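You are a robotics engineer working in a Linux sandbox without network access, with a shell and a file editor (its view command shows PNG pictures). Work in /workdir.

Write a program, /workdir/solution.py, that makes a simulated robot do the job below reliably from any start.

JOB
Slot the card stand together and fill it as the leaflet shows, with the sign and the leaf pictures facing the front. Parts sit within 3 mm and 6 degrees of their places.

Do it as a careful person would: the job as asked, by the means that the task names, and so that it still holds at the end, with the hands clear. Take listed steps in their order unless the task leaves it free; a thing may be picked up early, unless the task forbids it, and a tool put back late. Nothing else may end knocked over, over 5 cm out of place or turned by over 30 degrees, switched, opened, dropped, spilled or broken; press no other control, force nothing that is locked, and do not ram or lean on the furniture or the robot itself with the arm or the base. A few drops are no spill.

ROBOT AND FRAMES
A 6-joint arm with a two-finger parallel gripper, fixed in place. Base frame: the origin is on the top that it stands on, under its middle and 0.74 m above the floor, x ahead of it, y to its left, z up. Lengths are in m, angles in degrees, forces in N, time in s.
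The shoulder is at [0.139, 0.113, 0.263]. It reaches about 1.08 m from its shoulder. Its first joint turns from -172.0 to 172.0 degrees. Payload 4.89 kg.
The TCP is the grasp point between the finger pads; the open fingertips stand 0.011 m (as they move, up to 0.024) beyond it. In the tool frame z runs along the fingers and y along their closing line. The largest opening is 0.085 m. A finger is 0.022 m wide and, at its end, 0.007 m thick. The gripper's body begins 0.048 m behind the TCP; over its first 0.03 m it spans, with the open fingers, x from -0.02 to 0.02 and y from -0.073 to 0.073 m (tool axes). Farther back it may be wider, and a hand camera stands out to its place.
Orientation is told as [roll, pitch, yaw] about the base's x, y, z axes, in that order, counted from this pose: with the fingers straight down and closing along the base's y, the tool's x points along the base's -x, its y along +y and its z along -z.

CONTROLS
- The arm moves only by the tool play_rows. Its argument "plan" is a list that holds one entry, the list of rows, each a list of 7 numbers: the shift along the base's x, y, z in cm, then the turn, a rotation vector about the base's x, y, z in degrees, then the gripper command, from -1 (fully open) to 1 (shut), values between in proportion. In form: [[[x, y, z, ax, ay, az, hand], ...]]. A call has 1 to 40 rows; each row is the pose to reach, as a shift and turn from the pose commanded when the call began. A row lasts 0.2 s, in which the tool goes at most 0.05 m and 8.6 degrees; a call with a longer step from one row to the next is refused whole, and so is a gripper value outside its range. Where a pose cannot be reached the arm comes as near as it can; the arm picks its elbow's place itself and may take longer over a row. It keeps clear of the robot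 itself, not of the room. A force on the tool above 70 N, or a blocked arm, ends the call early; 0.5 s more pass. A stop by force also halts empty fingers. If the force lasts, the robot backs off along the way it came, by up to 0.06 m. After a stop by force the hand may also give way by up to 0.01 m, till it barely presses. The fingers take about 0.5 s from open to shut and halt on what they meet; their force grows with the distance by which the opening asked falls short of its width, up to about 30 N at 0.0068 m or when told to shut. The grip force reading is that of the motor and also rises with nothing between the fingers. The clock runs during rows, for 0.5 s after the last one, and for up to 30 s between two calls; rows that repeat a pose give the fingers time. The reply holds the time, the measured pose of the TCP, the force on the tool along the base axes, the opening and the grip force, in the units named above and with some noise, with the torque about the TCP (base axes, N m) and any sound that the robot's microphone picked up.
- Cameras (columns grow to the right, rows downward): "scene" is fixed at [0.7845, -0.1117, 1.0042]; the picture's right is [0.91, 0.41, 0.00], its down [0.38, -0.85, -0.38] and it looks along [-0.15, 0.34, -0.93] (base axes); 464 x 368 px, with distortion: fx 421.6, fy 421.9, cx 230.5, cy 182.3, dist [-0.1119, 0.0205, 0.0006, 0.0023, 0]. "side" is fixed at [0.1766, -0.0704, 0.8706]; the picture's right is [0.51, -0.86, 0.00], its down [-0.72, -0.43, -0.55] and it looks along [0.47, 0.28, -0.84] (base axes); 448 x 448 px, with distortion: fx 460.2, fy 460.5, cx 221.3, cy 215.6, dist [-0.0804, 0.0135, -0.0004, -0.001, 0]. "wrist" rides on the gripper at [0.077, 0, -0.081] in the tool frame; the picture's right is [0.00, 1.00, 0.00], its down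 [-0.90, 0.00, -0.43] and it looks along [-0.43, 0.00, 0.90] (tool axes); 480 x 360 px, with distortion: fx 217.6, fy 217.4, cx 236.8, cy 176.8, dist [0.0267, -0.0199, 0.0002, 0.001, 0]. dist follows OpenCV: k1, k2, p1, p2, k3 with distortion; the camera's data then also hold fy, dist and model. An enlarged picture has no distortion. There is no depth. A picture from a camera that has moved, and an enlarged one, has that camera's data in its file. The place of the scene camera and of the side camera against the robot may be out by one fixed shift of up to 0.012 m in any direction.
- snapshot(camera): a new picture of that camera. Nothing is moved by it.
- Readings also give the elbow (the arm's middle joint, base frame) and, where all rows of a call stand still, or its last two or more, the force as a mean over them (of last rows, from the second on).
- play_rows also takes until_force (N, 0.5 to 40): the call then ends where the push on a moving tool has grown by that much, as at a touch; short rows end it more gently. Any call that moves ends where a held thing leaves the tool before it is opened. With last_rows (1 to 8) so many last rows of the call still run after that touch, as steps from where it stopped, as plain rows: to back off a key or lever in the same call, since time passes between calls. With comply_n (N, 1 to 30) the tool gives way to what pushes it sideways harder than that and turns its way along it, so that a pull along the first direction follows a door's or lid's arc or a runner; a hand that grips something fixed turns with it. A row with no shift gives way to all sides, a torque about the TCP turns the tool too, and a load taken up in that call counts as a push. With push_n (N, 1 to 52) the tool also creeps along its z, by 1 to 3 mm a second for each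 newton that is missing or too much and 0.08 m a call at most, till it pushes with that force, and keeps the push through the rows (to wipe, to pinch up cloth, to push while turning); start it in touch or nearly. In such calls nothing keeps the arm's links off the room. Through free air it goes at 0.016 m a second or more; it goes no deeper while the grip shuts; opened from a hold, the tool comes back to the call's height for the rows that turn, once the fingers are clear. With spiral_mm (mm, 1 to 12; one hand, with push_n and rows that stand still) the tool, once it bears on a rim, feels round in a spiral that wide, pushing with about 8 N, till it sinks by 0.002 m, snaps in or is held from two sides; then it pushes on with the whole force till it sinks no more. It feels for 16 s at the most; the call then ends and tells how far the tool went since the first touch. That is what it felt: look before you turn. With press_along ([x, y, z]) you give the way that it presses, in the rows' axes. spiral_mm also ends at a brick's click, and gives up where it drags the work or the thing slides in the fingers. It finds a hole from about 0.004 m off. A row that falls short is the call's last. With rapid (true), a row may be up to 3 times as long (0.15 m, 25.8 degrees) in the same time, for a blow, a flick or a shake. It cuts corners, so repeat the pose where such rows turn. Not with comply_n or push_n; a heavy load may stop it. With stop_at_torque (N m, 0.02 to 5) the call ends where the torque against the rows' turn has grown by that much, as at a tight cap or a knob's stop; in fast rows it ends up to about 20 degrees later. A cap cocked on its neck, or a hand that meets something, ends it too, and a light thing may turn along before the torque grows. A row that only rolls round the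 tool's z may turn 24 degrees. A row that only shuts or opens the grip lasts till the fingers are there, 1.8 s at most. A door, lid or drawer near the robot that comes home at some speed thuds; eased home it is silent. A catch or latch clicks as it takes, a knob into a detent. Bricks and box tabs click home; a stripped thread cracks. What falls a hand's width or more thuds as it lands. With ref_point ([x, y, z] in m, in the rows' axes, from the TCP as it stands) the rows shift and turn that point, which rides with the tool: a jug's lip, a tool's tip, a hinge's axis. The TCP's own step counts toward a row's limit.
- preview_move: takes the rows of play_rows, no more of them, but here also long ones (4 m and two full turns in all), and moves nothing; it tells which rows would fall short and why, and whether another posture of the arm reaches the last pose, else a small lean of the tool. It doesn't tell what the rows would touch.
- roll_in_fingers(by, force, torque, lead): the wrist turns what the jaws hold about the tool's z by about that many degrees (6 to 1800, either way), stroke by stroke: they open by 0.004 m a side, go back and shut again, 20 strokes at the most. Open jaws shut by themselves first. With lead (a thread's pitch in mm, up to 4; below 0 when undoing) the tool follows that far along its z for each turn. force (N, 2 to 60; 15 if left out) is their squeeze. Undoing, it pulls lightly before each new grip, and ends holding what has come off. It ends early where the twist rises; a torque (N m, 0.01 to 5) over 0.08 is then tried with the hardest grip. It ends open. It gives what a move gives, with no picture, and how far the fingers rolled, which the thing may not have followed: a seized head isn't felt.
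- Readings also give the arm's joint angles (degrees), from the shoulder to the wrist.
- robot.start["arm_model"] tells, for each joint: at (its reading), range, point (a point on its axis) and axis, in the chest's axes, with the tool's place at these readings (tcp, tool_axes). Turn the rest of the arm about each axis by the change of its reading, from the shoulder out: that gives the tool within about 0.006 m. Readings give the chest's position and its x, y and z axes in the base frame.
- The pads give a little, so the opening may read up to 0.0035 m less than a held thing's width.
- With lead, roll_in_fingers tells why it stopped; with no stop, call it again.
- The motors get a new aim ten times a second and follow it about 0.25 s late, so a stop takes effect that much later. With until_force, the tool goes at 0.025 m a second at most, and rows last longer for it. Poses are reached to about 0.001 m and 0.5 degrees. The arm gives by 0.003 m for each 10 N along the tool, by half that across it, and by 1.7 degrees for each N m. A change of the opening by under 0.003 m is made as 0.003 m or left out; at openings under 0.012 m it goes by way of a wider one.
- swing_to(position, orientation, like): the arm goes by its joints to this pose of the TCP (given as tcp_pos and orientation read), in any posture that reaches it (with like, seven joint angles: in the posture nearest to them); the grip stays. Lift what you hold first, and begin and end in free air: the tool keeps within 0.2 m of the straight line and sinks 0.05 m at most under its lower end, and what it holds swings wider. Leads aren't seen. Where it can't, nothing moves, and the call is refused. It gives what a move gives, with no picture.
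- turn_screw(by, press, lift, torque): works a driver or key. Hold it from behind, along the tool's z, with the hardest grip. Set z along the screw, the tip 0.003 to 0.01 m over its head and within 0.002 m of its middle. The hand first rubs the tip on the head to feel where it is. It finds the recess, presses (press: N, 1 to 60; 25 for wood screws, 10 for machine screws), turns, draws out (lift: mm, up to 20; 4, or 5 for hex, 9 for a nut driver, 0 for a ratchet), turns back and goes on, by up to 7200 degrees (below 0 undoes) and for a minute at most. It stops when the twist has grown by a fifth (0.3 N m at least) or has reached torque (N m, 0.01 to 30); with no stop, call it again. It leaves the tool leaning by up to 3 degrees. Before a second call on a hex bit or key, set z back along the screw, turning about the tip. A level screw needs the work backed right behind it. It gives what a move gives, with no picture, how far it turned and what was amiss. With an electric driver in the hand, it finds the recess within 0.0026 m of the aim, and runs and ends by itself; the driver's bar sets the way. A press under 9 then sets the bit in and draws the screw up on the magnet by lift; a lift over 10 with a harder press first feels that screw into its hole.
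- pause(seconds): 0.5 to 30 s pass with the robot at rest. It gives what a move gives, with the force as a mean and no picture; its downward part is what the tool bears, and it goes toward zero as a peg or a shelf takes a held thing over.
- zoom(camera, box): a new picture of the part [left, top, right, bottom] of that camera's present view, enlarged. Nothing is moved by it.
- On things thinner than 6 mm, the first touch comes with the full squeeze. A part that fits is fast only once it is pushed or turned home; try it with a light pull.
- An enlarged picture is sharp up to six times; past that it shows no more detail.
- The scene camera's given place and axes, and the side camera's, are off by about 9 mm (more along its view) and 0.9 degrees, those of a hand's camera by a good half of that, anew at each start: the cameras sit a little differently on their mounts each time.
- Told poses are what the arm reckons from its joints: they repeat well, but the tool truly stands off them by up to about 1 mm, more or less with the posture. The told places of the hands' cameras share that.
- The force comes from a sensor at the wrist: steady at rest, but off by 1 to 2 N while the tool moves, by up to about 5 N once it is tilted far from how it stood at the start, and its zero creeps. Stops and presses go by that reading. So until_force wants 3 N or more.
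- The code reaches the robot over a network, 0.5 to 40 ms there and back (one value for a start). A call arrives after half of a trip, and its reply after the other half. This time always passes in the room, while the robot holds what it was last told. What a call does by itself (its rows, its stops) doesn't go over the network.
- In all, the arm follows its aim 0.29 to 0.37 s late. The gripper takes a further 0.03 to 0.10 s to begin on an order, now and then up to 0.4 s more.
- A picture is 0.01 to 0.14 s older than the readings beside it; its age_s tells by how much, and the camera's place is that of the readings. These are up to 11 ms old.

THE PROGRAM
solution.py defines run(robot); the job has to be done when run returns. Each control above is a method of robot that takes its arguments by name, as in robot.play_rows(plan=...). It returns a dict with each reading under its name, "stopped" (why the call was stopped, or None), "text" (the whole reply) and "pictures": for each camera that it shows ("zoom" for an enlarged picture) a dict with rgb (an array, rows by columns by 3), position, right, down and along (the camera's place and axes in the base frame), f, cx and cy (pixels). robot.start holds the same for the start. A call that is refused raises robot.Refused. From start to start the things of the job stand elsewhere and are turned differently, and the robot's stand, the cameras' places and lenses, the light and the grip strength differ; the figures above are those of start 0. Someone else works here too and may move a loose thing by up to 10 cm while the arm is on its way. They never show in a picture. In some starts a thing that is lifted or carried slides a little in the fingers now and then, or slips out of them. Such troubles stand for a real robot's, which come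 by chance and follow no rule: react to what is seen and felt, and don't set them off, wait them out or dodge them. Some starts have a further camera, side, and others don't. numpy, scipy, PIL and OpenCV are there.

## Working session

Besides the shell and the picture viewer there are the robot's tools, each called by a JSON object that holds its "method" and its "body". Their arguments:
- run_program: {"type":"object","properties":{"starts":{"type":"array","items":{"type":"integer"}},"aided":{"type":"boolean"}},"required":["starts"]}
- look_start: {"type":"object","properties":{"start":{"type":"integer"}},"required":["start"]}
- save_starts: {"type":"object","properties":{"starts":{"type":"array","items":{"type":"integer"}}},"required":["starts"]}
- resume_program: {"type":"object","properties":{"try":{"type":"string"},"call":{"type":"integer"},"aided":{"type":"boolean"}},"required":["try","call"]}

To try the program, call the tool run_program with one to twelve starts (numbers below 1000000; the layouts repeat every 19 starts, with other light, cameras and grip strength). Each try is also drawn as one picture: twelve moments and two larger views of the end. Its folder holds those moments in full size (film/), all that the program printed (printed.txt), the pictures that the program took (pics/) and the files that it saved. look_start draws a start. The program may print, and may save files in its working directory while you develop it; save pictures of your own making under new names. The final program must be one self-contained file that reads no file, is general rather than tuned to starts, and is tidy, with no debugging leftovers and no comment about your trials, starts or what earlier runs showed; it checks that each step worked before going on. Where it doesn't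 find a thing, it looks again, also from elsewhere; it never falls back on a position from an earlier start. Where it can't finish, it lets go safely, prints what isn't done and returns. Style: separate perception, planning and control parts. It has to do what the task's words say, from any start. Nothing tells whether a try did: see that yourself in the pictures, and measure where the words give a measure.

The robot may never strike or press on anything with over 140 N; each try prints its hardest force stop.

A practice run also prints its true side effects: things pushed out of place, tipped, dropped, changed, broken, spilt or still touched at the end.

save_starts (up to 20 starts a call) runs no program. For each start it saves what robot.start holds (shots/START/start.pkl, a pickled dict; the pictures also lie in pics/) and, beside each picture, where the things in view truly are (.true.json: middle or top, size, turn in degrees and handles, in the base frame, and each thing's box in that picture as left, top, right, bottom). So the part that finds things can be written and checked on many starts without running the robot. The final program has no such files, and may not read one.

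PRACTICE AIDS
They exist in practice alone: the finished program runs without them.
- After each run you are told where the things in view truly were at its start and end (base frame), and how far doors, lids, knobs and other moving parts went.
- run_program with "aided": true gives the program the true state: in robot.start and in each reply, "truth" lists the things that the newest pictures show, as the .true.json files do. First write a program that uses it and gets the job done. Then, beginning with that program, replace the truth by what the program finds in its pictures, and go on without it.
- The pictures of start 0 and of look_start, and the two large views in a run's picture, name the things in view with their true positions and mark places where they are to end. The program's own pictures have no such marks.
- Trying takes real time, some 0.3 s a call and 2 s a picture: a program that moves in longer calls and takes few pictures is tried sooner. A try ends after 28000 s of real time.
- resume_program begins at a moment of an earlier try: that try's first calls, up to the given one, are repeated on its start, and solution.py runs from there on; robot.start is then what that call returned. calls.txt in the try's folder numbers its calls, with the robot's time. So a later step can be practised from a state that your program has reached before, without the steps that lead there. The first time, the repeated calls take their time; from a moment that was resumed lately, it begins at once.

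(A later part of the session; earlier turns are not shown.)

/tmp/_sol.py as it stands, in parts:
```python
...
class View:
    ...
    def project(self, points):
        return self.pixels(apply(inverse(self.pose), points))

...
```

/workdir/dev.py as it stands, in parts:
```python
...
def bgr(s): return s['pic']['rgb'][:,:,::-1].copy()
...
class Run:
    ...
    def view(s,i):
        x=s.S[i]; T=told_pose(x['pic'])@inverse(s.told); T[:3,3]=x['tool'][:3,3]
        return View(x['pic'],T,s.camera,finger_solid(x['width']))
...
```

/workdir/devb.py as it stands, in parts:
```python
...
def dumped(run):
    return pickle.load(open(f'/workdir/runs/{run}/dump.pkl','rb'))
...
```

View /workdir/runs/044_start124/film.png

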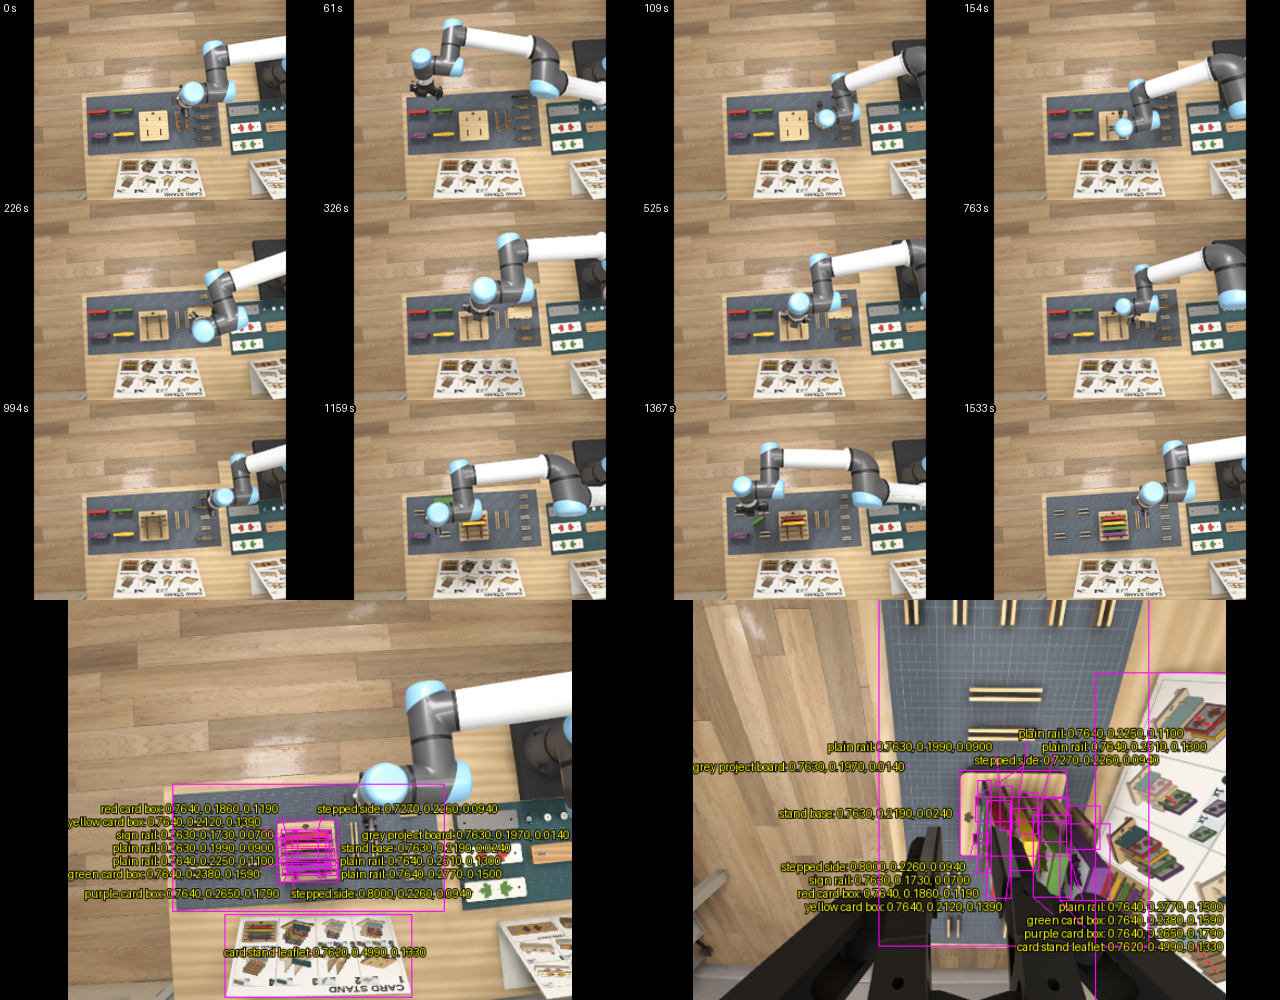

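```bash
cd /workdir; cat devb.py dev.py; cat src/4_search.py
```

```text
from dev import *
import time
def nominal(R,placed=0):
    b=Bench(); b.base=b.mat=R.base
    for p,(x,y,a) in zip(b.parts,[(-135,-24,90),(-190,-24,90),(-295,-150,0),(-295,-90,0),(-295,-30,0),(-295,30,0),(-295,90,0),(305,-93,0),(165,37,0),(165,-93,0),(305,37,0)]):
        p.pose=b.base@pv([x,y,0,0,0,a]); b.holders.append((p.kind,p.pose))
    b.placed=b.parts[:placed]
    return b,Kinematics(R.L[0][2])
def dumped(run):
    return pickle.load(open(f'/workdir/runs/{run}/dump.pkl','rb'))
def _home(e):
    for k in (SIDE,RAIL,BOX):
        if len(k.holder.points)==len(e):
            A,B=k.holder.points,e[:,0]; r,err=Rotation.align_vectors(B-B.mean(0),A-A.mean(0))
            if err<1e-4: T=pose(turn=r.as_rotvec()); T[:3,3]=B.mean(0)-r.apply(A.mean(0)); return k,T
def bench_of(R,d):
    b=Bench(); b.base=d['base']; b.mat=R.base
    for p,T in zip(b.parts,d['poses']): p.pose=T
    b.placed=b.parts[:d['placed']]; b.holders=[([SIDE,RAIL,BOX][k],T) for k,T in d['homes']] if 'homes' in d else [_home(e) for e,s in d['holders']]
    return b,b.parts[d['part']]
def show_move(b,r):
    return None if r is None else (r[0].name,'faces' if r[1].by_faces else 'edges',round(r[1].width*1000),round(slant(r[0].pose@r[1].tool)/DEG),round(slant(r[2]@r[1].tool)/DEG),round(grip_area(r[0].kind,r[1])*1e6),apply(inverse(b.base)@r[2],r[0].kind.middle)*1000,r[2][2,:3])
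import glob,pickle,cv2,numpy as np,os
np.set_printoptions(precision=2,suppress=True,linewidth=170)
_src=''.join(open(f).read() for f in sorted(glob.glob('/workdir/src/[0-9]*.py')))
open('/tmp/_sol.py','w').write(_src)
exec(compile(_src,'/tmp/_sol.py','exec'))
from mont import mont
def overlay(view,placed,others=Solid(),scale=2,img=None,col=(0,255,0)):
    im=cv2.resize(view.rgb[:,:,::-1],None,fx=scale,fy=scale,interpolation=cv2.INTER_CUBIC) if img is None else img
    s=view.visible(placed,others)
    if s.any():
        px,n=view.across(placed.points[s],placed.tangents[s]); o=view.find_edges(px,n,2.5)
        for p,k in zip(px,o):
            cv2.circle(im,tuple(int(v) for v in ((p+.5)*scale-.5)*16),20,col if abs(k)<1.2 else (0,0,255),-1,cv2.LINE_AA,4)
    return im
def fmt(T): return np.r_[T[:3,3]*1000,turn_of(T)/DEG]
def tool_of(l):
    T=np.eye(4); T[:3,:3]=l['R']; T[:3,3]=l['p']; return T
def load(run): return pickle.load(open(f'/workdir/runs/{run}/log.pkl','rb'))
def shots(run):
    out=[]; last=None
    for i,(n,k,r) in enumerate(load(run)):
        if 'tcp_pos' in r: last=r
        if n in('snapshot','zoom'):
            out.append(dict(i=i,cam=k['camera'],box=k.get('box'),pic=list(r['pictures'].values())[0],tool=pose(last['tcp_pos'])@orientation_of(last),width=last['width'],truth=r.get('truth')))
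    return out
def bgr(s): return s['pic']['rgb'][:,:,::-1].copy()
def pv(t): return pose(np.array(t[:3])*MM,np.array(t[3:])*DEG)
class Run:
    def __init__(s,run):
        import re
        s.L=load(run); s.S={x['i']:x for x in shots(run)}; st=s.L[0][2]
        s.told=inverse(pose(st['tcp_pos'])@orientation_of(st))@told_pose(st['pictures']['wrist']); s.camera=s.told
        s.trace=open(f'/workdir/runs/{run}/trace.txt').read()
        if os.path.exists(f'/workdir/runs/{run}/cal.npy'): s.camera,s.base=np.load(f'/workdir/runs/{run}/cal.npy')
    def view(s,i):
        x=s.S[i]; T=told_pose(x['pic'])@inverse(s.told); T[:3,3]=x['tool'][:3,3]
        return View(x['pic'],T,s.camera,finger_solid(x['width']))
    def tool(s,i):
        while 'tcp_pos' not in s.L[i][2]: i-=1
        return pose(s.L[i][2]['tcp_pos'])@orientation_of(s.L[i][2])
    def truth(s,i):
        while not s.L[i][2].get('truth'): i-=1
        return s.L[i][2]['truth']

# ======================================================================================
# Perception: searching
# ======================================================================================

def spread_out(shape, count):
    """That many of a shape's edge points, far from one another."""
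    chosen, distances = [], np.linalg.norm(shape.points - shape.points.mean(0), axis=1)
    for _ in range(min(count, len(shape.points))):
        chosen.append(distances.argmax())
        away = np.linalg.norm(shape.points - shape.points[chosen[-1]], axis=1)
        distances = away if len(chosen) == 1 else np.minimum(distances, away)
    return shape.only(chosen)


def edge_scores(shape, frames, views, tolerance):
    """How well the shape's edges meet edges in the views at each of these poses, from 0 to 1."""
    scores = [np.zeros(0)]
    for first in range(0, len(frames), 4000):
        batch = frames[first:first + 4000]
        turns = batch[:, :3, :3].transpose(0, 2, 1)
        scores.append(agreement(shape.points @ turns + batch[:, None, :3, 3], shape.tangents @ turns, views, tolerance))
    return np.concatenate(scores)


def agreement(points, tangents, views, tolerance):
    """How well each row of edge points meets edges in the views, from 0 to 1."""
    total = seen = 0
    for view in views:
        pixels, normals = view.across(points, tangents)
        misses = view.edge_misses(pixels, normals)
        shown = view.sees(pixels)
        total = total + (shown / (1 + (misses / (1 + tolerance * view.scale(points))) ** 2)).sum(1)
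        seen = seen + shown.sum(1)
    return total / np.maximum(seen, points.shape[1] * max(len(views) - 1, 1))


def best_distinct(frames, scores, count, distance, angle):
    """The best-scoring poses, leaving out any that is close to a better one."""
    chosen, scores = [], scores.copy()
    while len(chosen) < count and len(scores) and scores.max() > 0:
        best = frames[scores.argmax()]
        chosen.append(best)
        near = np.linalg.norm(frames[:, :3, 3] - best[:3, 3], axis=1) < distance
        alike = np.einsum("nij,ij->n", frames[:, :3, :3], best[:3, :3]) > 1 + 2 * np.cos(angle)
        scores[near & alike] = 0
    return chosen


def plane_scores(views, colours, plane, places, tolerance):
    """For places on a plane, how well an edge in each direction meets edges of these colours."""
    points = apply(plane, places)
    angles = np.pi * np.arange(DIRECTIONS)[:, None, None] / DIRECTIONS
    total, seen = np.zeros((DIRECTIONS, len(points)), np.float32), np.zeros(len(points), np.float32)
    for view in views:
        pixels = view.project(points)
        shown = view.sees(pixels)
        pixels, limits = pixels[shown], 1 + tolerance * view.scale(points[shown])
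        runs = [view.project(points[shown] + 0.1 * MM * axis) - pixels for axis in plane[:3, :2].T]
        normals = (np.cos(angles) * runs[0] + np.sin(angles) * runs[1]) @ [[0, 1], [-1, 0]]
        off_colour = view.look_up(distance_to(view.coloured(*colours)), pixels) - 1
        misses = np.maximum(view.edge_misses(pixels, normals), off_colour)
        total[:, shown] += 1 / (1 + (misses / limits) ** 2)
        seen += shown
    return total / np.maximum(seen, 1)


def search_ground(shape, colours, views, grounds, extent, yaws, count, cell=3 * MM):
    """The likeliest poses of a shape that rests on one of the planes, within +-extent on it.

    Every place and yaw is scored by the shape's level upper edges; the best are scored again
    without rounding.
    """
    upper = shape.only((shape.normals[..., 2].max(1) > 0.99) & (abs(shape.tangents[:, 2]) < 0.01))
    probes = spread_out(upper, 36)
    heights = probes.points[:, 2].round(3)
    border = int(np.linalg.norm(probes.points[:, :2], axis=1).max() / cell) + 2
    xs, ys = (steps(reach + border * cell, cell) for reach in extent)
    frames, rough = [], []
    for ground in grounds:
        maps = {height: plane_scores(views, colours, ground, grid(xs, ys, [height]), cell).reshape(-1, len(xs), len(ys))
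                for height in set(heights)}
        for yaw in yaws:
            turned = pose(turn=[0, 0, yaw])
            shifts = np.round(apply(turned, probes.points)[:, :2] / cell).astype(int) + border
            score = sum(maps[height][direction, i:len(xs) - 2 * border + i, j:len(ys) - 2 * border + j]
                        for (i, j), height, direction
                        in zip(shifts, heights, direction_bin(probes.tangents @ turned[:2, :3].T)))
            i, j = np.nonzero(score >= np.maximum(cv2.dilate(score, np.ones((3, 3))), 0.35 * len(heights)))
            found = np.repeat(turned[None], len(i), 0)
            found[:, 0, 3], found[:, 1, 3] = xs[i + border], ys[j + border]
            frames.append(ground @ found)
            rough.append(score[i, j])
    frames = np.concatenate(frames)[np.argsort(-np.concatenate(rough))[:3000]]
    scores = edge_scores(spread_out(upper, 90), frames, views, 0.6 * cell)
    return best_distinct(frames, scores, count, 12 * MM, 15 * DEG)


def lines_in_space(views, zone, known, count):
    """Poses along those straight edges in a zone, and off the known solid, on which the views agree best."""
    planes = [(view, view.rays(view.segments(zone, 70))) for view in views]
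    found = [np.zeros((0, 2, 3))]
    for (first, rays), (second, others) in itertools.permutations(planes, 2):
        normals = unit(np.cross(others[:, 0], others[:, 1]))
        slants = np.einsum("mk,nek->mne", normals, rays)
        depths = (normals @ (second.eye - first.eye))[:, None, None] / np.where(abs(slants) < 0.1, 1e-6, slants)
        ends = (first.eye + depths[..., None] * rays).reshape(-1, 2, 3)
        ends = ends[(zone.clearance(ends) < 0).all(1)]
        found.append(ends[known.clearance(ends.mean(1)) > 1.5 * MM])
    ends = np.concatenate(found)
    runs = (ends[:, 1] - ends[:, 0]) * np.sign((ends[:, 1] - ends[:, 0]) @ [0.8, 0.5, 0.3])[:, None]
    lengths = np.linalg.norm(runs, axis=1)
    scores = agreement(np.linspace(ends[:, 0], ends[:, 1], 9, axis=1), unit(runs)[:, None], views, 0)
    scores *= np.minimum(lengths / 0.06, 1) ** 0.25 * (lengths < 0.15)
    best = np.argsort(-scores)[:20 * count]
    frames = np.array([frame_along(ends[i].mean(0), unit(runs[i])) for i in best]).reshape(-1, 4, 4)
    return best_distinct(frames, scores[best], count, 10 * MM, 10 * DEG)


def search_space(kind, views, zone, known, count):
    """The likeliest poses of a part that rests in any way in a zone, on its floor or on the known solid.

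    Each point of a face's outline is laid on each straight edge in sight and rolled about it.
    """
    lines = lines_in_space(views, zone, known, 30)
    eye = np.mean([view.eye for view in views], 0)
    rolls = np.array([pose(turn=[angle, 0, 0]) for angle in np.arange(0, 360, 5) * DEG])
    frames, scores = [np.zeros((0, 4, 4))], [np.zeros(0)]
    for face in (-1,) if kind.symmetric else (-1, 1):
        anchors, probes = spread_out(kind.outline(face), 90), spread_out(kind.outline(face), 14)
        mounts = np.array([inverse(frame_along(point, way * tangent)) for way in (-1, 1)
                           for point, tangent in zip(anchors.points, anchors.tangents)])
        mounts = (rolls[:, None] @ mounts).reshape(-1, 4, 4)
        for line in lines:
            tried = line @ mounts
            tried = tried[(tried[:, :3, 1] * (eye - tried[:, :3, 3])).sum(1) * face > 0]
            tried = tried[(zone.clearance(probes.points @ tried[:, :3, :3].transpose(0, 2, 1)
                                          + tried[:, None, :3, 3]) < 0).all(1)]
            tried = tried[np.argsort(-edge_scores(probes, tried, views, 3 * MM))[:150]]
            frames.append(tried)
            scores.append(edge_scores(anchors, tried, views, 2 * MM))
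    return best_distinct(np.concatenate(frames), np.concatenate(scores), count, 5 * MM, 8 * DEG)


def best_nearby(shape, guess, changes, views, others, tolerance, count=1):
    """Among small changes of a guessed pose, those whose visible edges best meet the views'."""
    frames, scores = guess @ changes, np.zeros(len(changes))
    for view in views:
        shown = shape.only(view.visible(shape.at(guess), others))
        for direction in set(shown.directions):
            probes = spread_out(shown.only(shown.directions == direction), 30)
            scores += edge_scores(probes, frames, [view], tolerance) * min(len(probes.points), 16)
    return best_distinct(frames, scores, count, 2 * MM, 2 * DEG) or [guess]


NUDGES = np.array([pose([x, y, 0], [0, 0, yaw])
                   for x, y, yaw in grid(steps(6 * MM, 1 * MM), steps(4 * MM, 0.8 * MM), steps(3 * DEG, 1 * DEG))])


def fit_resting(shape, guess, views, spread, others=Solid(), slack=0.2 * MM):
    """Fit a shape that rests within some millimetres of the guess; spread is told in level axes."""
    level = levelled(guess)
    tilt = inverse(level) @ guess
    starts = [level] + best_nearby(shape.at(tilt), level, NUDGES, views, others, 0.7 * MM)
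    reaches = (5 * MM, 2.5 * MM) if spread[2] > 5 * MM else (2.2 * MM,)
    fits = [fit_pose(shape.at(tilt), start, views, spread, others=others, reaches=reaches, slack=slack)
            for start in starts]
    best = max(fits, key=lambda fit: fit.merit - 2 * gap(level, fit.pose)[0] / spread[0])
    return replace(best, pose=best.pose @ tilt)


def fit_all(shape, guesses, views, spread, **options):
    """The fits from all these guesses, the best first."""
    fits = [fit_resting(shape, guess, views, spread, **options) for guess in guesses]
    return sorted(fits, key=lambda fit: -fit.support * min(fit.count, 120))


def calibrate(shape, views, sightings):
    """The hand camera's pose on the tool, and the fit of the level shape that tells it.

    `sightings` are the shape's poses as each of the views has it. They give the first estimate,
    which the edges in the views then refine.
    """
    level = levelled(sightings[0])
    on_tool = inverse(views[0].tool) @ views[0].pose
    seen = [inverse(view.pose) @ sighting for view, sighting in zip(views, sightings)]
    corners = grid([-0.05, 0.05], [-0.05, 0.05], [0])
    spread = np.array([20 * MM] * 3 + [3 * DEG] + [8 * MM] * 3 + [1 * DEG] * 3)

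    def poses(values):
        return level @ pose(values[:3], [0, 0, values[3]]), on_tool @ pose(values[4:7], values[7:])

    def misses(values):
        part, camera = poses(values)
        apart = [apply(view.tool @ camera @ frame, corners) - apply(part, corners) for view, frame in zip(views, seen)]
        return np.r_[np.ravel(apart) / MM, values / spread]

    def arrange(values, view):
        part, camera = poses(rough + values)
        return part, view.tool @ camera

    rough = least_squares(misses, np.zeros(len(spread)), x_scale=spread).x
    values, fit = adjust(shape, views, arrange, spread, slack=0.12 * MM)
    return poses(rough + values)[1], fit


@lru_cache
def face_points(kind):
    """Points spread over a part's front and back face, clear of its rim and of its holder."""
    length, thickness, height = kind.size
    points = grid(steps(length / 2, 2 * MM), [0], np.arange(HOLDER_HEIGHT + 6 * MM, height, 2 * MM))
    inside = [kind.shape.solid.clearance(points + shift) < 1e-6 for shift in 7 * MM * grid([-1, 1], [0], [-1, 1])]
    return [points[np.all(inside, 0)] + [0, side * (thickness / 2 + 0.2 * MM), 0] for side in (-1, 1)]


@dataclass
class Face:
    """What a broad face shows: the share of each colour, and how much print stands out on it."""
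    colours: dict
    contrast: float
    view: View


def read_faces(kind, frame, views, others):
    """The front and the back face, each from the view that shows most of it; None if none does."""
    faces = []
    for side, points in zip((-1, 1), face_points(kind)):
        points, face, most = apply(frame, points), None, 0
        for view in views:
            pixels = view.project(points)
            squareness = unit(view.eye - points) @ frame[:3, 1] * side
            shown = view.sees(pixels) & (squareness > 0.15) & ~others.hides(points, view.eye)
            area = (shown * squareness * view.scale(points) ** 2).sum()
            if shown.mean() > 0.3 and area > most:
                dark, pale = np.percentile(view.look_up(view.rgb.min(2), pixels[shown]), [12, 88])
                colours = {name: view.look_up(view.coloured(name), pixels[shown]).mean() for name in COLOURS}
                face, most = Face(colours, (pale - dark) / (pale + dark + 30), view), area
        faces.append(face)
    return faces


# ======================================================================================
# Perception: recognising the kit
# ======================================================================================

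ALL_ROUND = np.arange(-180, 180, 3) * DEG
ON_THE_TABLE = [4 * MM, 4 * MM, 1 * MM, 0.15 * DEG, 0.15 * DEG, 3 * DEG]
IN_A_HOLDER = [4 * MM, 4 * MM, 1 * MM, 1 * DEG, 0.3 * DEG, 3 * DEG]
UNCALIBRATED = [10 * MM, 10 * MM, 10 * MM, 1.2 * DEG, 1.2 * DEG, 4 * DEG]
ANYHOW = [4 * MM] * 3 + [4 * DEG] * 3
IN_THE_FINGERS = [3 * MM, 1.2 * MM, 3 * MM, 0.05 * DEG, 3 * DEG, 0.5 * DEG]
PRINT_CONTRAST = 0.25
LEAF_TIPS = MM * np.vstack([grid([-26, -23, -20], [-7.5], [59, 62, 65]), grid([19, 23, 27], [-7.5], [45, 48])])
LOOKOUT_REACH = 0.2
CONVINCING = 15  # the merit of a fit that needs no second look
JOLTS = np.array([pose(*np.split(way * jolt, 2)) for jolt in np.diag(ANYHOW) for way in (-1, 1)])
PAD = pose([0, 0, 13 * MM])
SLIDES = np.array([PAD @ pose([x, 0, z], [0, pitch, 0]) @ inverse(PAD) for x, z, pitch in
                   grid(steps(7 * MM, 1 * MM), steps(3 * MM, 1.5 * MM), steps(15 * DEG, 1 * DEG))])


def spot_base(shape, view):
    """Where a fixed camera's picture of the whole table may show the base, the likeliest first."""
    table = pose([0.55, 0, 10 * MM])
    guesses = search_ground(shape, ["wood"], [view], [table], (0.55, 0.9), ALL_ROUND, 12, cell=4 * MM)
    fits = [fit_pose(shape, guess, [view], [10 * MM, 10 * MM, 2 * MM, 0.01, 0.01, 0.08], reaches=(10 * MM,))
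            for guess in guesses]
    frames, scores = np.array([fit.pose for fit in fits]), np.array([fit.support * fit.count for fit in fits])
    return best_distinct(frames, scores, 3, 0.1, np.pi)


def find_stand(bench, views, near, extent, spread=ON_THE_TABLE):
    """The fit of the stand within some distance of a level pose, or None."""
    shape = bench.stand()
    grounds = [raised(near, lift) for lift in steps(1.5 * spread[2], 5 * MM)]
    guesses = search_ground(shape, ["wood"], views, grounds, (extent, extent), ALL_ROUND, 8) if extent else [near]
    fits = fit_all(shape, guesses, views, spread)
    least = 0.7 if bench.placed else 0.86
    return next((fit for fit in fits if fit.support > least and fit.count > 70), None)


def recognise(bench, part, frame, views, others):
    """The pose of a thing of the part's shape, turned to suit its print; None if it isn't that part."""
    kind = part.kind
    faces = read_faces(kind, frame, views, others)
    shares = {name: max([face.colours[name] for face in faces if face], default=0) for name in COLOURS}
    if shares[part.colour] < (0.12 if part.printed else 0.5) or (not part.printed and shares["teal"] > 0.15):
        return None
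    if not part.printed:
        backward = kind.symmetric and frame[:3, 0] @ bench.base[:3, 0] < 0
        return kind.turned_over(frame, 2) if backward else frame
    front, back = (PRINT_CONTRAST if face is None else face.contrast for face in faces)
    frame, face = (frame, faces[0]) if front > back else (kind.turned_over(frame, 2), faces[1])
    if kind is not BOX or face is None:
        return frame
    return max([frame, kind.turned_over(frame, 1)], key=lambda way: face.view.look_up(
        face.view.coloured(part.colour), face.view.project(apply(way, LEAF_TIPS))).mean())


def rests(bench, kind, frame, others, tolerance):
    """Whether a part at this pose touches the ground or the other things, and sinks into neither."""
    inner = np.mean(face_points(kind), 0)[::7]
    points = apply(frame, np.vstack([kind.shape.points, inner]))
    lowest = min(bench.altitudes(points, 3 * MM).min(), others.clearance(points).min())
    sunk = (others.clearance(apply(frame, inner)) < 0).mean()
    return abs(lowest) < tolerance and sunk < 0.1


def upright_guesses(part, views, near, others):
    """Poses at which a part may stand upright near a level pose, clear of other things."""
    kind = part.kind
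    yaws = ALL_ROUND[abs(ALL_ROUND) <= np.pi / 2] if kind.symmetric else ALL_ROUND
    guesses = search_ground(kind.exposed, part.rim_colours, views, [near], (LOOKOUT_REACH,) * 2, yaws, 16)
    return [guess for guess in guesses if others.clearance(apply(guess, face_points(kind)[0])).min() > 0][:8]


def find_delivered(bench, part, views, near):
    """The pose of a part that stands in its holder near a level pose, or None."""
    known = bench.things(part)
    guesses = upright_guesses(part, [view.without(known) for view in views], near, known.solid)
    fits = fit_all(part.kind.exposed, guesses, views, IN_A_HOLDER, others=known.solid)
    poses = (recognise(bench, part, fit.pose, views, known.solid)
             for fit in fits if fit.support > 0.7 and fit.count > 55)
    return next((frame for frame in poses if frame is not None), None)


def settled(bench, kind, frame, others):
    """A pose squared to the nearest level one, and lowered or raised to where the part would rest."""
    axis = abs(frame[2, :3]).argmax()
    turn = np.cross(frame[:3, axis] * np.sign(frame[2, axis]), [0, 0, 1])
    middle = apply(frame, kind.middle)
    level = pose(middle, unit(turn) * np.arcsin(np.linalg.norm(turn))) @ pose(-middle) @ frame
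    points = apply(level, kind.shape.points)
    lifts = steps(15 * MM, 1 * MM)
    free = [lift for lift in lifts[lifts + bench.altitudes(points).min() > -0.5 * MM]
            if others.clearance(points + [0, 0, lift]).min() > -1 * MM]
    return raised(level, min(free, default=0))


def fit_fallen(bench, part, guesses, views, reaches):
    """The best fit of a part that lies in any way, from these guesses; None if none is that part.

    The best is jolted and fitted again for as long as that gives a better one.
    """
    kind, others = part.kind, bench.things(part).solid
    centred, middle = kind.shape.at(pose(-kind.middle)), pose(kind.middle)

    def improved(best, guesses, reaches):
        fits = [fit_pose(centred, guess @ middle, views, ANYHOW, others=others, reaches=reaches, slack=0.3 * MM)
                for guess in guesses]
        for fit in sorted(fits, key=lambda fit: -fit.merit):
            frame = fit.pose @ inverse(middle)
            if fit.merit > (0 if best is None else best.merit + 0.3) and rests(bench, kind, frame, others, 3.5 * MM):
                frame = recognise(bench, part, frame, views, others)
                if frame is not None:
                    return replace(fit, pose=frame)
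        return None

    best, better = None, improved(None, guesses, reaches)
    while better:
        best = better
        starts = [settled(bench, kind, best.pose, others)] + list(best.pose @ middle @ JOLTS @ inverse(middle))
        better = improved(best, starts, (3 * MM, 1.5 * MM))
    return best if best and best.support > 0.65 and best.count > 60 else None


def find_fallen(bench, part, views, near):
    """The fit of a part that stands or lies in any way near a level pose, or None."""
    known = bench.things(part)
    fresh = [view.without(known, bench.first_views, part.rim_colours) for view in views]
    zone = Solid.box([-LOOKOUT_REACH, -LOOKOUT_REACH, -13 * MM], [LOOKOUT_REACH, LOOKOUT_REACH, 0.28]).at(near)
    lying = [guess for guess in search_space(part.kind, fresh, zone, known.solid, 100)
             if rests(bench, part.kind, guess, known.solid, 12 * MM)]
    upright = upright_guesses(part, [view.without(known) for view in views], near, known.solid)
    seats = [bench.base @ other.seat for other in bench.parts if other.kind is part.kind and other not in bench.placed]
    return fit_fallen(bench, part, lying[:20] + upright[:4] + seats, views, (5 * MM, 3 * MM, 1.5 * MM))


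def refit_fallen(bench, part, frame, views):
    """The fit of a part in closer views, or None. In doubt, it is sought afresh in them.

    They also tell a rail's top from its foot.
    """
    ways = [frame, part.kind.turned_over(frame, 1)] if part.kind is RAIL else [frame]
    guesses = [way @ jolt for way in ways for jolt in [np.eye(4), *JOLTS[:6]]]
    fit = fit_fallen(bench, part, guesses, views, (3 * MM, 1.5 * MM))
    if fit and fit.merit > CONVINCING:
        return fit
    near = shifted(bench.mat, (apply(frame, part.kind.middle) - bench.mat[:3, 3]) * [1, 1, 0])
    return max(filter(None, [fit, find_fallen(bench, part, views, near)]), key=lambda each: each.merit, default=None)


def seems_seated(bench, part, views):
    """Whether a part that was let go at its seat shows there, rather than stuck above it or aside."""
    seat, others = bench.base @ part.seat, bench.things(part).solid
    fits = [fit_resting(part.shape, raised(seat, lift), views, IN_A_HOLDER, others) for lift in (0, 6 * MM, 12 * MM)]
    best = max(fits, key=lambda fit: fit.merit + 3 * bench.is_seated(part, fit.pose))
    return best.support > 0.72 and bench.is_seated(part, best.pose)


def fit_held(part, held, views):
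    """The fit of a held part in the tool's frame; `held` is where it last was in that frame."""
    shape, tool = part.shape.at(held), views[0].tool
    guesses = [tool]
    for sag in np.arange(0, 32 * MM, 7.5 * MM):
        guesses += best_nearby(shape, raised(tool, -sag), SLIDES, views, Solid(), 0.5 * MM, count=4)
    fits = [fit_pose(shape, guess, views, IN_THE_FINGERS, reaches=(1.8 * MM, 0.8 * MM)) for guess in guesses]

    def credit(fit):
        slide = inverse(tool @ PAD) @ fit.pose @ PAD
        sag = -(tool[:3, :3] @ slide[:3, 3])[2]
        askew = np.sqrt(max(slide[:3, 3] @ slide[:3, 3] - max(sag, 0) ** 2, 0))
        return fit.merit - 0.5 * np.log1p(np.array([sag / (2 * MM), askew / MM, turn_of(slide)[1] / DEG]) ** 2).sum()

    best = max(fits, key=credit)
    return replace(best, pose=inverse(tool) @ best.pose @ held)
```

```bash
cd /workdir; cat src/3_view.py; ls runs/044_start124/pics | sed -n 1,80p | tr '\n' ' '
```

```text
# ======================================================================================
# Perception: pictures and model fitting
# ======================================================================================

GAMMA = 2.2
DIRECTIONS = 12
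COLOURS = {  # hue from and to in degrees, saturation from and to
    "wood": (6, 58, 0.14, 0.72), "red": (-22, 12, 0.5, 1), "yellow": (35, 62, 0.6, 1),
    "green": (70, 145, 0.28, 1), "purple": (255, 325, 0.28, 1), "teal": (150, 202, 0.27, 1)}
FINGER_TINT = np.array([1.05, 1, 0.92])  # the fingers' grey in the warm light that these colours are told for


def distance_to(mask):
    return cv2.distanceTransform((~mask).astype(np.uint8), cv2.DIST_L2, 3)


def direction_bin(normals):
    return np.round(np.arctan2(normals[..., 1], normals[..., 0]) * DIRECTIONS / np.pi).astype(int) % DIRECTIONS


def told_pose(picture):
    axes = np.array([picture["right"], picture["down"], picture["along"]], float).T
    return pose(picture["position"], Rotation.from_matrix(axes).as_rotvec())


class View:
    """A picture with its camera; a hand camera and the solid that blinds it ride on a tool pose."""

    def __init__(self, picture, tool=None, camera=np.eye(4), blind=Solid(), gains=1):
        self.tool = told_pose(picture) if tool is None else tool
        self.pose = self.tool @ camera
        self.blind = blind.at(self.tool)
        self.rgb = np.ascontiguousarray(picture["rgb"])
        self.gains = gains  # for red, green and blue; they take the camera's colour cast out
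        self.size = np.array(self.rgb.shape[1::-1])
        self.focal = np.array([picture["f"], picture.get("fy", picture["f"])], float)
        self.centre = np.array([picture["cx"], picture["cy"]], float)
        self.lens = np.array(picture.get("dist", np.zeros(5)), float)
        self.sought = set(COLOURS)  # the colours whose edges count
        self.stale = np.zeros((DIRECTIONS, 1, 1), np.uint8)  # for each direction, where edges don't count

    @property
    def eye(self):
        return self.pose[:3, 3]

    def pixels(self, seen):
        """Where points given in the camera's own frame lie in the picture."""
        flat = np.clip(seen[..., :2] / np.maximum(seen[..., 2:], 1e-4), -1.6, 1.6)
        if self.lens.any():
            k1, k2, p1, p2, k3 = self.lens
            x, y = flat[..., 0], flat[..., 1]
            r2 = np.minimum(x * x + y * y, 2.2)
            scale = 1 + r2 * (k1 + r2 * (k2 + r2 * k3))
            flat = np.stack([x * scale + 2 * p1 * x * y + p2 * (r2 + 2 * x * x),
                             y * scale + 2 * p2 * x * y + p1 * (r2 + 2 * y * y)], -1)
        return flat * self.focal + self.centre

    def project(self, points):
        return self.pixels(apply(inverse(self.pose), points))

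    def rays(self, pixels):
        """The lines of sight through these pixels, leaving the lens's distortion aside."""
        flat = (pixels - self.centre) / self.focal
        return unit(flat @ self.pose[:3, :2].T + self.pose[:3, 2])

    def contains(self, pixels, border=0):
        return ((pixels >= border) & (pixels <= self.size - 1 - border)).all(-1)

    def look_up(self, image, pixels):
        """The values of an image, or a stack of them, at the nearest pixels."""
        column, row = np.moveaxis(np.clip(np.round(pixels), 0, self.size - 1).astype(int), -1, 0)
        return image[..., row, column]

    @cached_property
    def hsv(self):
        balanced = (self.rgb / 255 * self.gains).astype(np.float32)
        return cv2.cvtColor(cv2.GaussianBlur(balanced, (0, 0), 0.7), cv2.COLOR_RGB2HSV)

    def finger_grey(self):
        """The colour of the fingers' lighter parts, short of their highlights."""
        pixels = self.rgb[distance_to(self.open_sight) > 11]
        lightness = pixels.sum(1)
        low, high = np.percentile(lightness, [60, 90])
        return pixels[(lightness >= low) & (lightness <= high)].mean(0)

    def coloured(self, *colours):
        """Which pixels have one of these colours."""
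        hue, saturation, value = np.moveaxis(self.hsv, -1, 0)
        return np.any([((hue - first) % 360 < last - first) & (saturation >= palest) & (saturation <= deepest)
                       for first, last, palest, deepest in map(COLOURS.get, colours)], 0) & (value > 0.1)

    @cached_property
    def edge_distances(self):
        """For each direction, the distance in pixels to the nearest edge of a coloured thing."""
        smooth = cv2.GaussianBlur(self.rgb.astype(np.float32), (0, 0), 0.8)
        slopes = np.stack([cv2.Sobel(smooth, cv2.CV_32F, 1, 0), cv2.Sobel(smooth, cv2.CV_32F, 0, 1)], -1)
        channel = (slopes ** 2).sum(-1).argmax(-1)
        slopes = np.take_along_axis(slopes, channel[..., None, None], 2)[:, :, 0]
        edges = cv2.Canny(slopes[..., 0].astype(np.int16), slopes[..., 1].astype(np.int16),
                          26, 44, L2gradient=True) > 0
        bins = direction_bin(slopes)
        edges &= distance_to(self.coloured(*self.sought)) < 2.5
        edges &= np.take_along_axis(self.stale, bins[None], 0)[0] == 0
        return np.array([distance_to(edges & ((bins - k + 1) % DIRECTIONS <= 2)) for k in range(DIRECTIONS)])

    def without(self, known, earlier=(), sought=COLOURS):
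        """The same view without the edges of known things, and those that it showed earlier too."""
        view = copy.copy(self)
        vars(view).pop("edge_distances", None)
        view.sought, view.stale = set(sought), np.zeros((DIRECTIONS, *self.rgb.shape[:2]), np.uint8)
        shown = known.only(self.in_sight(known))
        starts, ends = (self.project(shown.points + way * shown.tangents).round().astype(int).tolist()
                        for way in (-3 * MM, 3 * MM))
        for start, end, direction in zip(starts, ends, direction_bin(self.across(shown.points, shown.tangents)[1])):
            for near in (-1, 0, 1):
                cv2.line(view.stale[(direction + near) % DIRECTIONS], start, end, 1, 3)
        for old in earlier:
            if np.less(gap(old.pose, self.pose), [4 * MM, 2 * DEG]).all():
                sights = self.eye + 0.4 * self.rays(np.indices(self.size).T)
                view.stale |= old.look_up(old.edge_distances, old.project(sights)) < 2
        return view

    def segments(self, zone, count):
        """The end points of the boldest straight edges in front of a zone."""
        found = [cv2.createLineSegmentDetector().detect(self.rgb[..., channel].copy())[0] for channel in (0, 2)]
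        ends = np.concatenate([np.zeros((0, 1, 4))] + [lines for lines in found if lines is not None]).reshape(-1, 2, 2)
        runs = ends[:, 1] - ends[:, 0]
        normals, lengths = unit(runs @ [[0, 1], [-1, 0]]), np.linalg.norm(runs, axis=1)
        pixels = np.linspace(ends[:, 0], ends[:, 1], 9)
        fresh = (self.sees(pixels) & (self.edge_misses(pixels, normals) < 2)).mean(0) > 0.5
        fresh &= (lengths > 12) & zone.hides(self.eye + self.rays(ends.mean(1)), self.eye)
        image = np.log(np.moveaxis(self.rgb, 2, 0) + 20.0)
        rises = (self.look_up(image, pixels + 2 * normals) - self.look_up(image, pixels - 2 * normals)).mean(1)
        boldness = abs(rises).max(0) * np.sqrt(lengths)
        return ends[fresh][np.argsort(-boldness[fresh])[:count]]

    def edge_misses(self, pixels, normals):
        """The distance from each pixel to the nearest edge with about that normal."""
        column, row = np.moveaxis(np.clip(np.round(pixels), 0, self.size - 1).astype(int), -1, 0)
        return self.edge_distances[direction_bin(normals), row, column]

    @cached_property
    def open_sight(self):
        """Which pixels look past the hand and its load."""
        coarse = grid(np.arange(3, self.size[1], 6), np.arange(3, self.size[0], 6))[:, ::-1]
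        hidden = self.blind.hides(self.eye + self.rays(coarse), self.eye).reshape(len(np.unique(coarse[:, 1])), -1)
        hidden = cv2.dilate(hidden.astype(np.uint8), np.ones((3, 3)))
        return cv2.resize(hidden, tuple(self.size), interpolation=cv2.INTER_NEAREST) == 0

    def sees(self, pixels):
        return self.contains(pixels, 2) & self.look_up(self.open_sight, pixels)

    def scale(self, points):
        """Pixels to a metre at these points."""
        return self.focal[0] / np.maximum(apply(inverse(self.pose), points)[..., 2], 1e-3)

    def across(self, points, tangents):
        """The pixels of edge points and the edges' normals in the picture."""
        pixels = self.project(points)
        along = unit(self.project(points + 0.1 * MM * tangents) - pixels)
        return pixels, np.stack([-along[..., 1], along[..., 0]], -1)

    def in_sight(self, shape, others=Solid()):
        """Which of a placed shape's edge points lie in the picture with nothing in front of them."""
        shown = self.contains(self.project(shape.points), 4)
        lifted = shape.points[shown] + 0.3 * MM * shape.normals[shown].sum(1)
        shown[shown] = ~Solid.union([shape.solid, others, self.blind]).hides(lifted, self.eye)
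        return shown

    def visible(self, shape, others=Solid()):
        """Which of these also show as edges of their own."""
        pixels, normals = self.across(shape.points, shape.tangents)
        sight = unit(self.eye - shape.points)
        squareness = np.einsum("nfk,nk->nf", shape.normals, sight)
        facing = squareness > 0
        widths = abs(np.einsum("nfk,nk->nf", self.project(shape.points[:, None] + shape.spans)
                               - pixels[:, None], normals))
        crowded = ((widths < 3) & (facing.all(1)[:, None] | (facing & (squareness < 0.08)))).any(1)
        end_on = abs((shape.tangents * sight).sum(1)) > 0.992
        shown = facing.any(1) & ~crowded & ~end_on
        shown[shown] = self.in_sight(shape.only(shown), others)
        return shown

    def find_edges(self, pixels, normals, reach):
        """Offsets along the normals to the nearest clear edge within reach; NaN if there is none."""
        spacing, flank = 0.5, 5
        half = int(np.ceil(reach / spacing)) + flank + 1
        offsets = spacing * np.arange(-half, half + 1)
        line = pixels[:, None] + offsets[:, None] * normals[:, None]
        along = np.stack([normals[:, 1], -normals[:, 0]], -1)[:, None]
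        image = self.rgb.astype(np.float32)
        profile = np.mean([cv2.remap(image, (line + k * along).astype(np.float32), None,
                                     cv2.INTER_LINEAR, borderMode=cv2.BORDER_REPLICATE)
                           for k in (-1, 0, 1)], 0)
        slope = np.linalg.norm(gaussian_filter1d(profile, 1.6, axis=1, order=1), axis=2) / spacing
        peaks = (slope >= np.roll(slope, 1, 1)) & (slope > np.roll(slope, -1, 1))
        peaks &= (slope > 3) & (abs(offsets) <= reach)
        merit = peaks * np.sqrt(slope) * np.exp(-(offsets / reach) ** 2)
        best = np.clip(merit.argmax(1), flank, 2 * half - flank)
        window = best[:, None] + np.arange(-flank, flank + 1)
        light = (profile[np.arange(len(best))[:, None], window] / 255) ** GAMMA
        step = light[:, -1] - light[:, 0]
        risen = np.einsum("nsc,nc->ns", light - light[:, :1], step) / ((step ** 2).sum(1)[:, None] + 1e-9)
        correction = spacing * (flank + 0.5 - np.clip(risen, -0.2, 1.2).sum(1))
        return np.where(peaks.any(1), offsets[best] + np.clip(correction, -1, 1), np.nan)


@dataclass
class Fit:
    """A fitted pose and how well the pictures bear it out."""
    pose: np.ndarray
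    support: float  # the share of the visible edge points that lie on edges
    count: int  # how many these are
    merit: float  # grows with each point that lies closely on an edge, falls with each that doesn't

    @classmethod
    def judged(cls, frame, errors, directions):
        """The fit with these errors, in units of their noise. Each direction of edge counts alike."""
        errors = np.nan_to_num(abs(errors), nan=9)
        weights = np.minimum(16 / np.bincount(directions)[directions], 1)
        return cls(frame, weights @ (errors < 2.5) / max(weights.sum(), 1), int((errors < 2.5).sum()),
                   weights @ (np.exp(-errors ** 2 / 4) - 0.4))


@dataclass
class Match:
    """Edge points of a shape, and the pixels of the edges that were found for them in a view."""
    view: View
    edges: Shape
    targets: np.ndarray
    normals: np.ndarray
    noise: np.ndarray
    windows: np.ndarray

    def misses(self, part, camera):
        pixels = self.view.pixels(apply(inverse(camera) @ part, self.edges.points))
        return ((pixels - self.targets) * self.normals).sum(1)


def adjust(shape, views, arrange, spread, others=Solid(), reaches=(3 * MM, 1.5 * MM), slack=0.1 * MM):
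    """Find the parameters that lay a shape's edges on those in the views.

    arrange(parameters, view) gives the poses of the shape and of the camera. The parameters
    begin at zero and are expected within `spread`. Edges are sought within each of the `reaches`
    in turn, and last within the `slack` by which model and views may disagree.
    Returns the parameters and the fit.
    """
    spread, slack = np.asarray(spread, float), np.hypot(slack, 0.12 * shape.radius)
    parameters = np.zeros(len(spread))
    left, directions = np.zeros(0), np.zeros(0, int)

    def misses(values):
        return np.concatenate([match.misses(*arrange(values, match.view)) for match in matches])

    for reach in (*reaches, 0):
        matches = []
        for view in views:
            part, view.pose = arrange(parameters, view)
            placed = shape.at(part)
            shown = view.visible(placed, others)
            if shown.any():
                edges = shape.only(shown).seen_from(apply(inverse(part), view.eye))
                placed = edges.at(part)
                pixels, normals = view.across(placed.points, placed.tangents)
                scale = view.scale(placed.points)
                window = max(2.5, max(reach, 2.5 * slack) * np.median(scale))
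                targets = pixels + view.find_edges(pixels, normals, window)[:, None] * normals
                matches.append(Match(view, edges, targets, normals,
                                     np.hypot(0.35, slack * scale), np.full(len(scale), window)))
        if not matches:
            break
        noise = np.concatenate([match.noise for match in matches])
        windows = np.concatenate([match.windows for match in matches])
        for narrowing in (1, 0.7, 0.5, 0.5):
            errors = misses(parameters)
            found = np.isfinite(errors)
            slopes = np.stack([(misses(parameters + 1e-5 * axis) - errors) / 1e-5
                               for axis in np.eye(len(spread))], 1)[found]
            limit = np.maximum(3.5 * noise, 1.5 * narrowing * windows)[found]
            weights = np.maximum(1 - (errors[found] / limit) ** 2, 0) ** 2 / noise[found] ** 2 / 4
            parameters -= np.linalg.solve(slopes.T * weights @ slopes + np.diag(spread ** -2),
                                          slopes.T * weights @ errors[found] + parameters / spread ** 2)
        left = misses(parameters) / noise
        directions = np.concatenate([match.edges.directions for match in matches])
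    for view in views:
        part, view.pose = arrange(parameters, view)
    return parameters, Fit.judged(part, left, directions)


def fit_pose(shape, guess, views, spread, **options):
    """Refine a shape's pose; spread is the leeway along and about the shape's own axes."""
    def arrange(values, view):
        return guess @ pose(values[:3], values[3:]), view.pose

    return adjust(shape, views, arrange, spread, **options)[1]

000_scene.json 000_scene.png 000_side.json 000_side.png 000_wrist.json 000_wrist.png 001_scene.json 001_scene.png 003_wrist.json 003_wrist.png 006_zoom.json 006_zoom.png 008_zoom.json 008_zoom.png 011_zoom.json 011_zoom.png 013_zoom.json 013_zoom.png 016_zoom.json 016_zoom.png 018_zoom.json 018_zoom.png 021_zoom.json 021_zoom.png 023_zoom.json 023_zoom.png 026_zoom.json 026_zoom.png 028_zoom.json 028_zoom.png 031_zoom.json 031_zoom.png 034_zoom.json 034_zoom.png 036_zoom.json 036_zoom.png 039_zoom.json 039_zoom.png 041_zoom.json 041_zoom.png 044_zoom.json 044_zoom.png 046_zoom.json 046_zoom.png 049_zoom.json 049_zoom.png 058_zoom.json 058_zoom.png 060_zoom.json 060_zoom.png 061_zoom.json 061_zoom.png 062_zoom.json 062_zoom.png 072_zoom.json 072_zoom.png 074_zoom.json 074_zoom.png 083_zoom.json 083_zoom.png 085_zoom.json 085_zoom.png 086_zoom.json 086_zoom.png 087_zoom.json 087_zoom.png 096_zoom.json 096_zoom.png 099_zoom.json 099_zoom.png 107_zoom.json 107_zoom.png 109_zoom.json 109_zoom.png 110_zoom.json 110_zoom.png 120_zoom.json 120_zoom.png 122_zoom.json 122_zoom.png 
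```

```bash
cd /workdir; cat mont.py; cat > t77.py <<'EOF'
from devb import *
R=Run('044_start124'); D=dumped('044_start124')
print([ (d['i'],d['arg'][0][:3,3].round(3) if d['arg'] else None) for d in D[:18]])
ids=[i for i in R.S if 110<i<=116]+[i for i in R.S if 122<i<=134]+[i for i in R.S if 238<i<=250]
print(ids)
ims=[]
P=np.array([[.496,.1677,.028]])
for i in ids:
    v=R.view(i); im=bgr(R.S[i]); p=v.project(P)[0]
    cv2.circle(im,tuple(int(x) for x in p),8,(0,0,255),1); cv2.putText(im,str(i),(5,20),0,.7,(0,255,255),2); ims.append(im)
rows=[np.hstack(ims[k:k+3]) for k in range(0,len(ims)-2,3)]
cv2.imwrite('/tmp/a.png',np.vstack(rows))
EOF
python t77.py
```

```text
import sys,cv2,numpy as np
def mont(files,out,cols=2,scale=1.0):
    ims=[cv2.imread(f) if isinstance(f,str) else f for f in files]
    ims=[cv2.resize(i,None,fx=scale,fy=scale,interpolation=cv2.INTER_CUBIC if scale>1 else cv2.INTER_AREA) for i in ims]
    h=max(i.shape[0] for i in ims); w=max(i.shape[1] for i in ims)
    rows=(len(ims)+cols-1)//cols
    M=np.zeros((rows*h,cols*w,3),np.uint8)
    for k,i in enumerate(ims):
        M[k//cols*h:k//cols*h+i.shape[0],k%cols*w:k%cols*w+i.shape[1]]=i
    cv2.imwrite(out,M)
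if __name__=='__main__':
    mont(sys.argv[4:],sys.argv[1],int(sys.argv[2]),float(sys.argv[3]))
[(116, array([0.52, 0.2 , 0.01])), (122, array([0.76, 0.22, 0.09])), (122, array([0.76, 0.22, 0.01])), (128, array([0.76, 0.17, 0.01])), (134, array([0.56, 0.2 , 0.01])), (140, array([0.77, 0.23, 0.09])), (140, array([0.77, 0.23, 0.01])), (146, array([0.47, 0.2 , 0.01])), (152, array([0.76, 0.25, 0.01])), (158, array([1.  , 0.2 , 0.01])), (164, array([0.52, 0.38, 0.01])), (170, array([1.02, 0.37, 0.01])), (176, array([0.51, 0.03, 0.01])), (182, array([1.01, 0.02, 0.01])), (190, array([0.76, 0.25, 0.01])), (196, array([0.76, 0.17, 0.01])), (202, array([0.76, 0.28, 0.01])), (208, array([0.52, 0.2 , 0.01]))]
[112, 114, 116, 124, 126, 128, 130, 132, 134, 240, 242, 244, 246, 248, 250]
```

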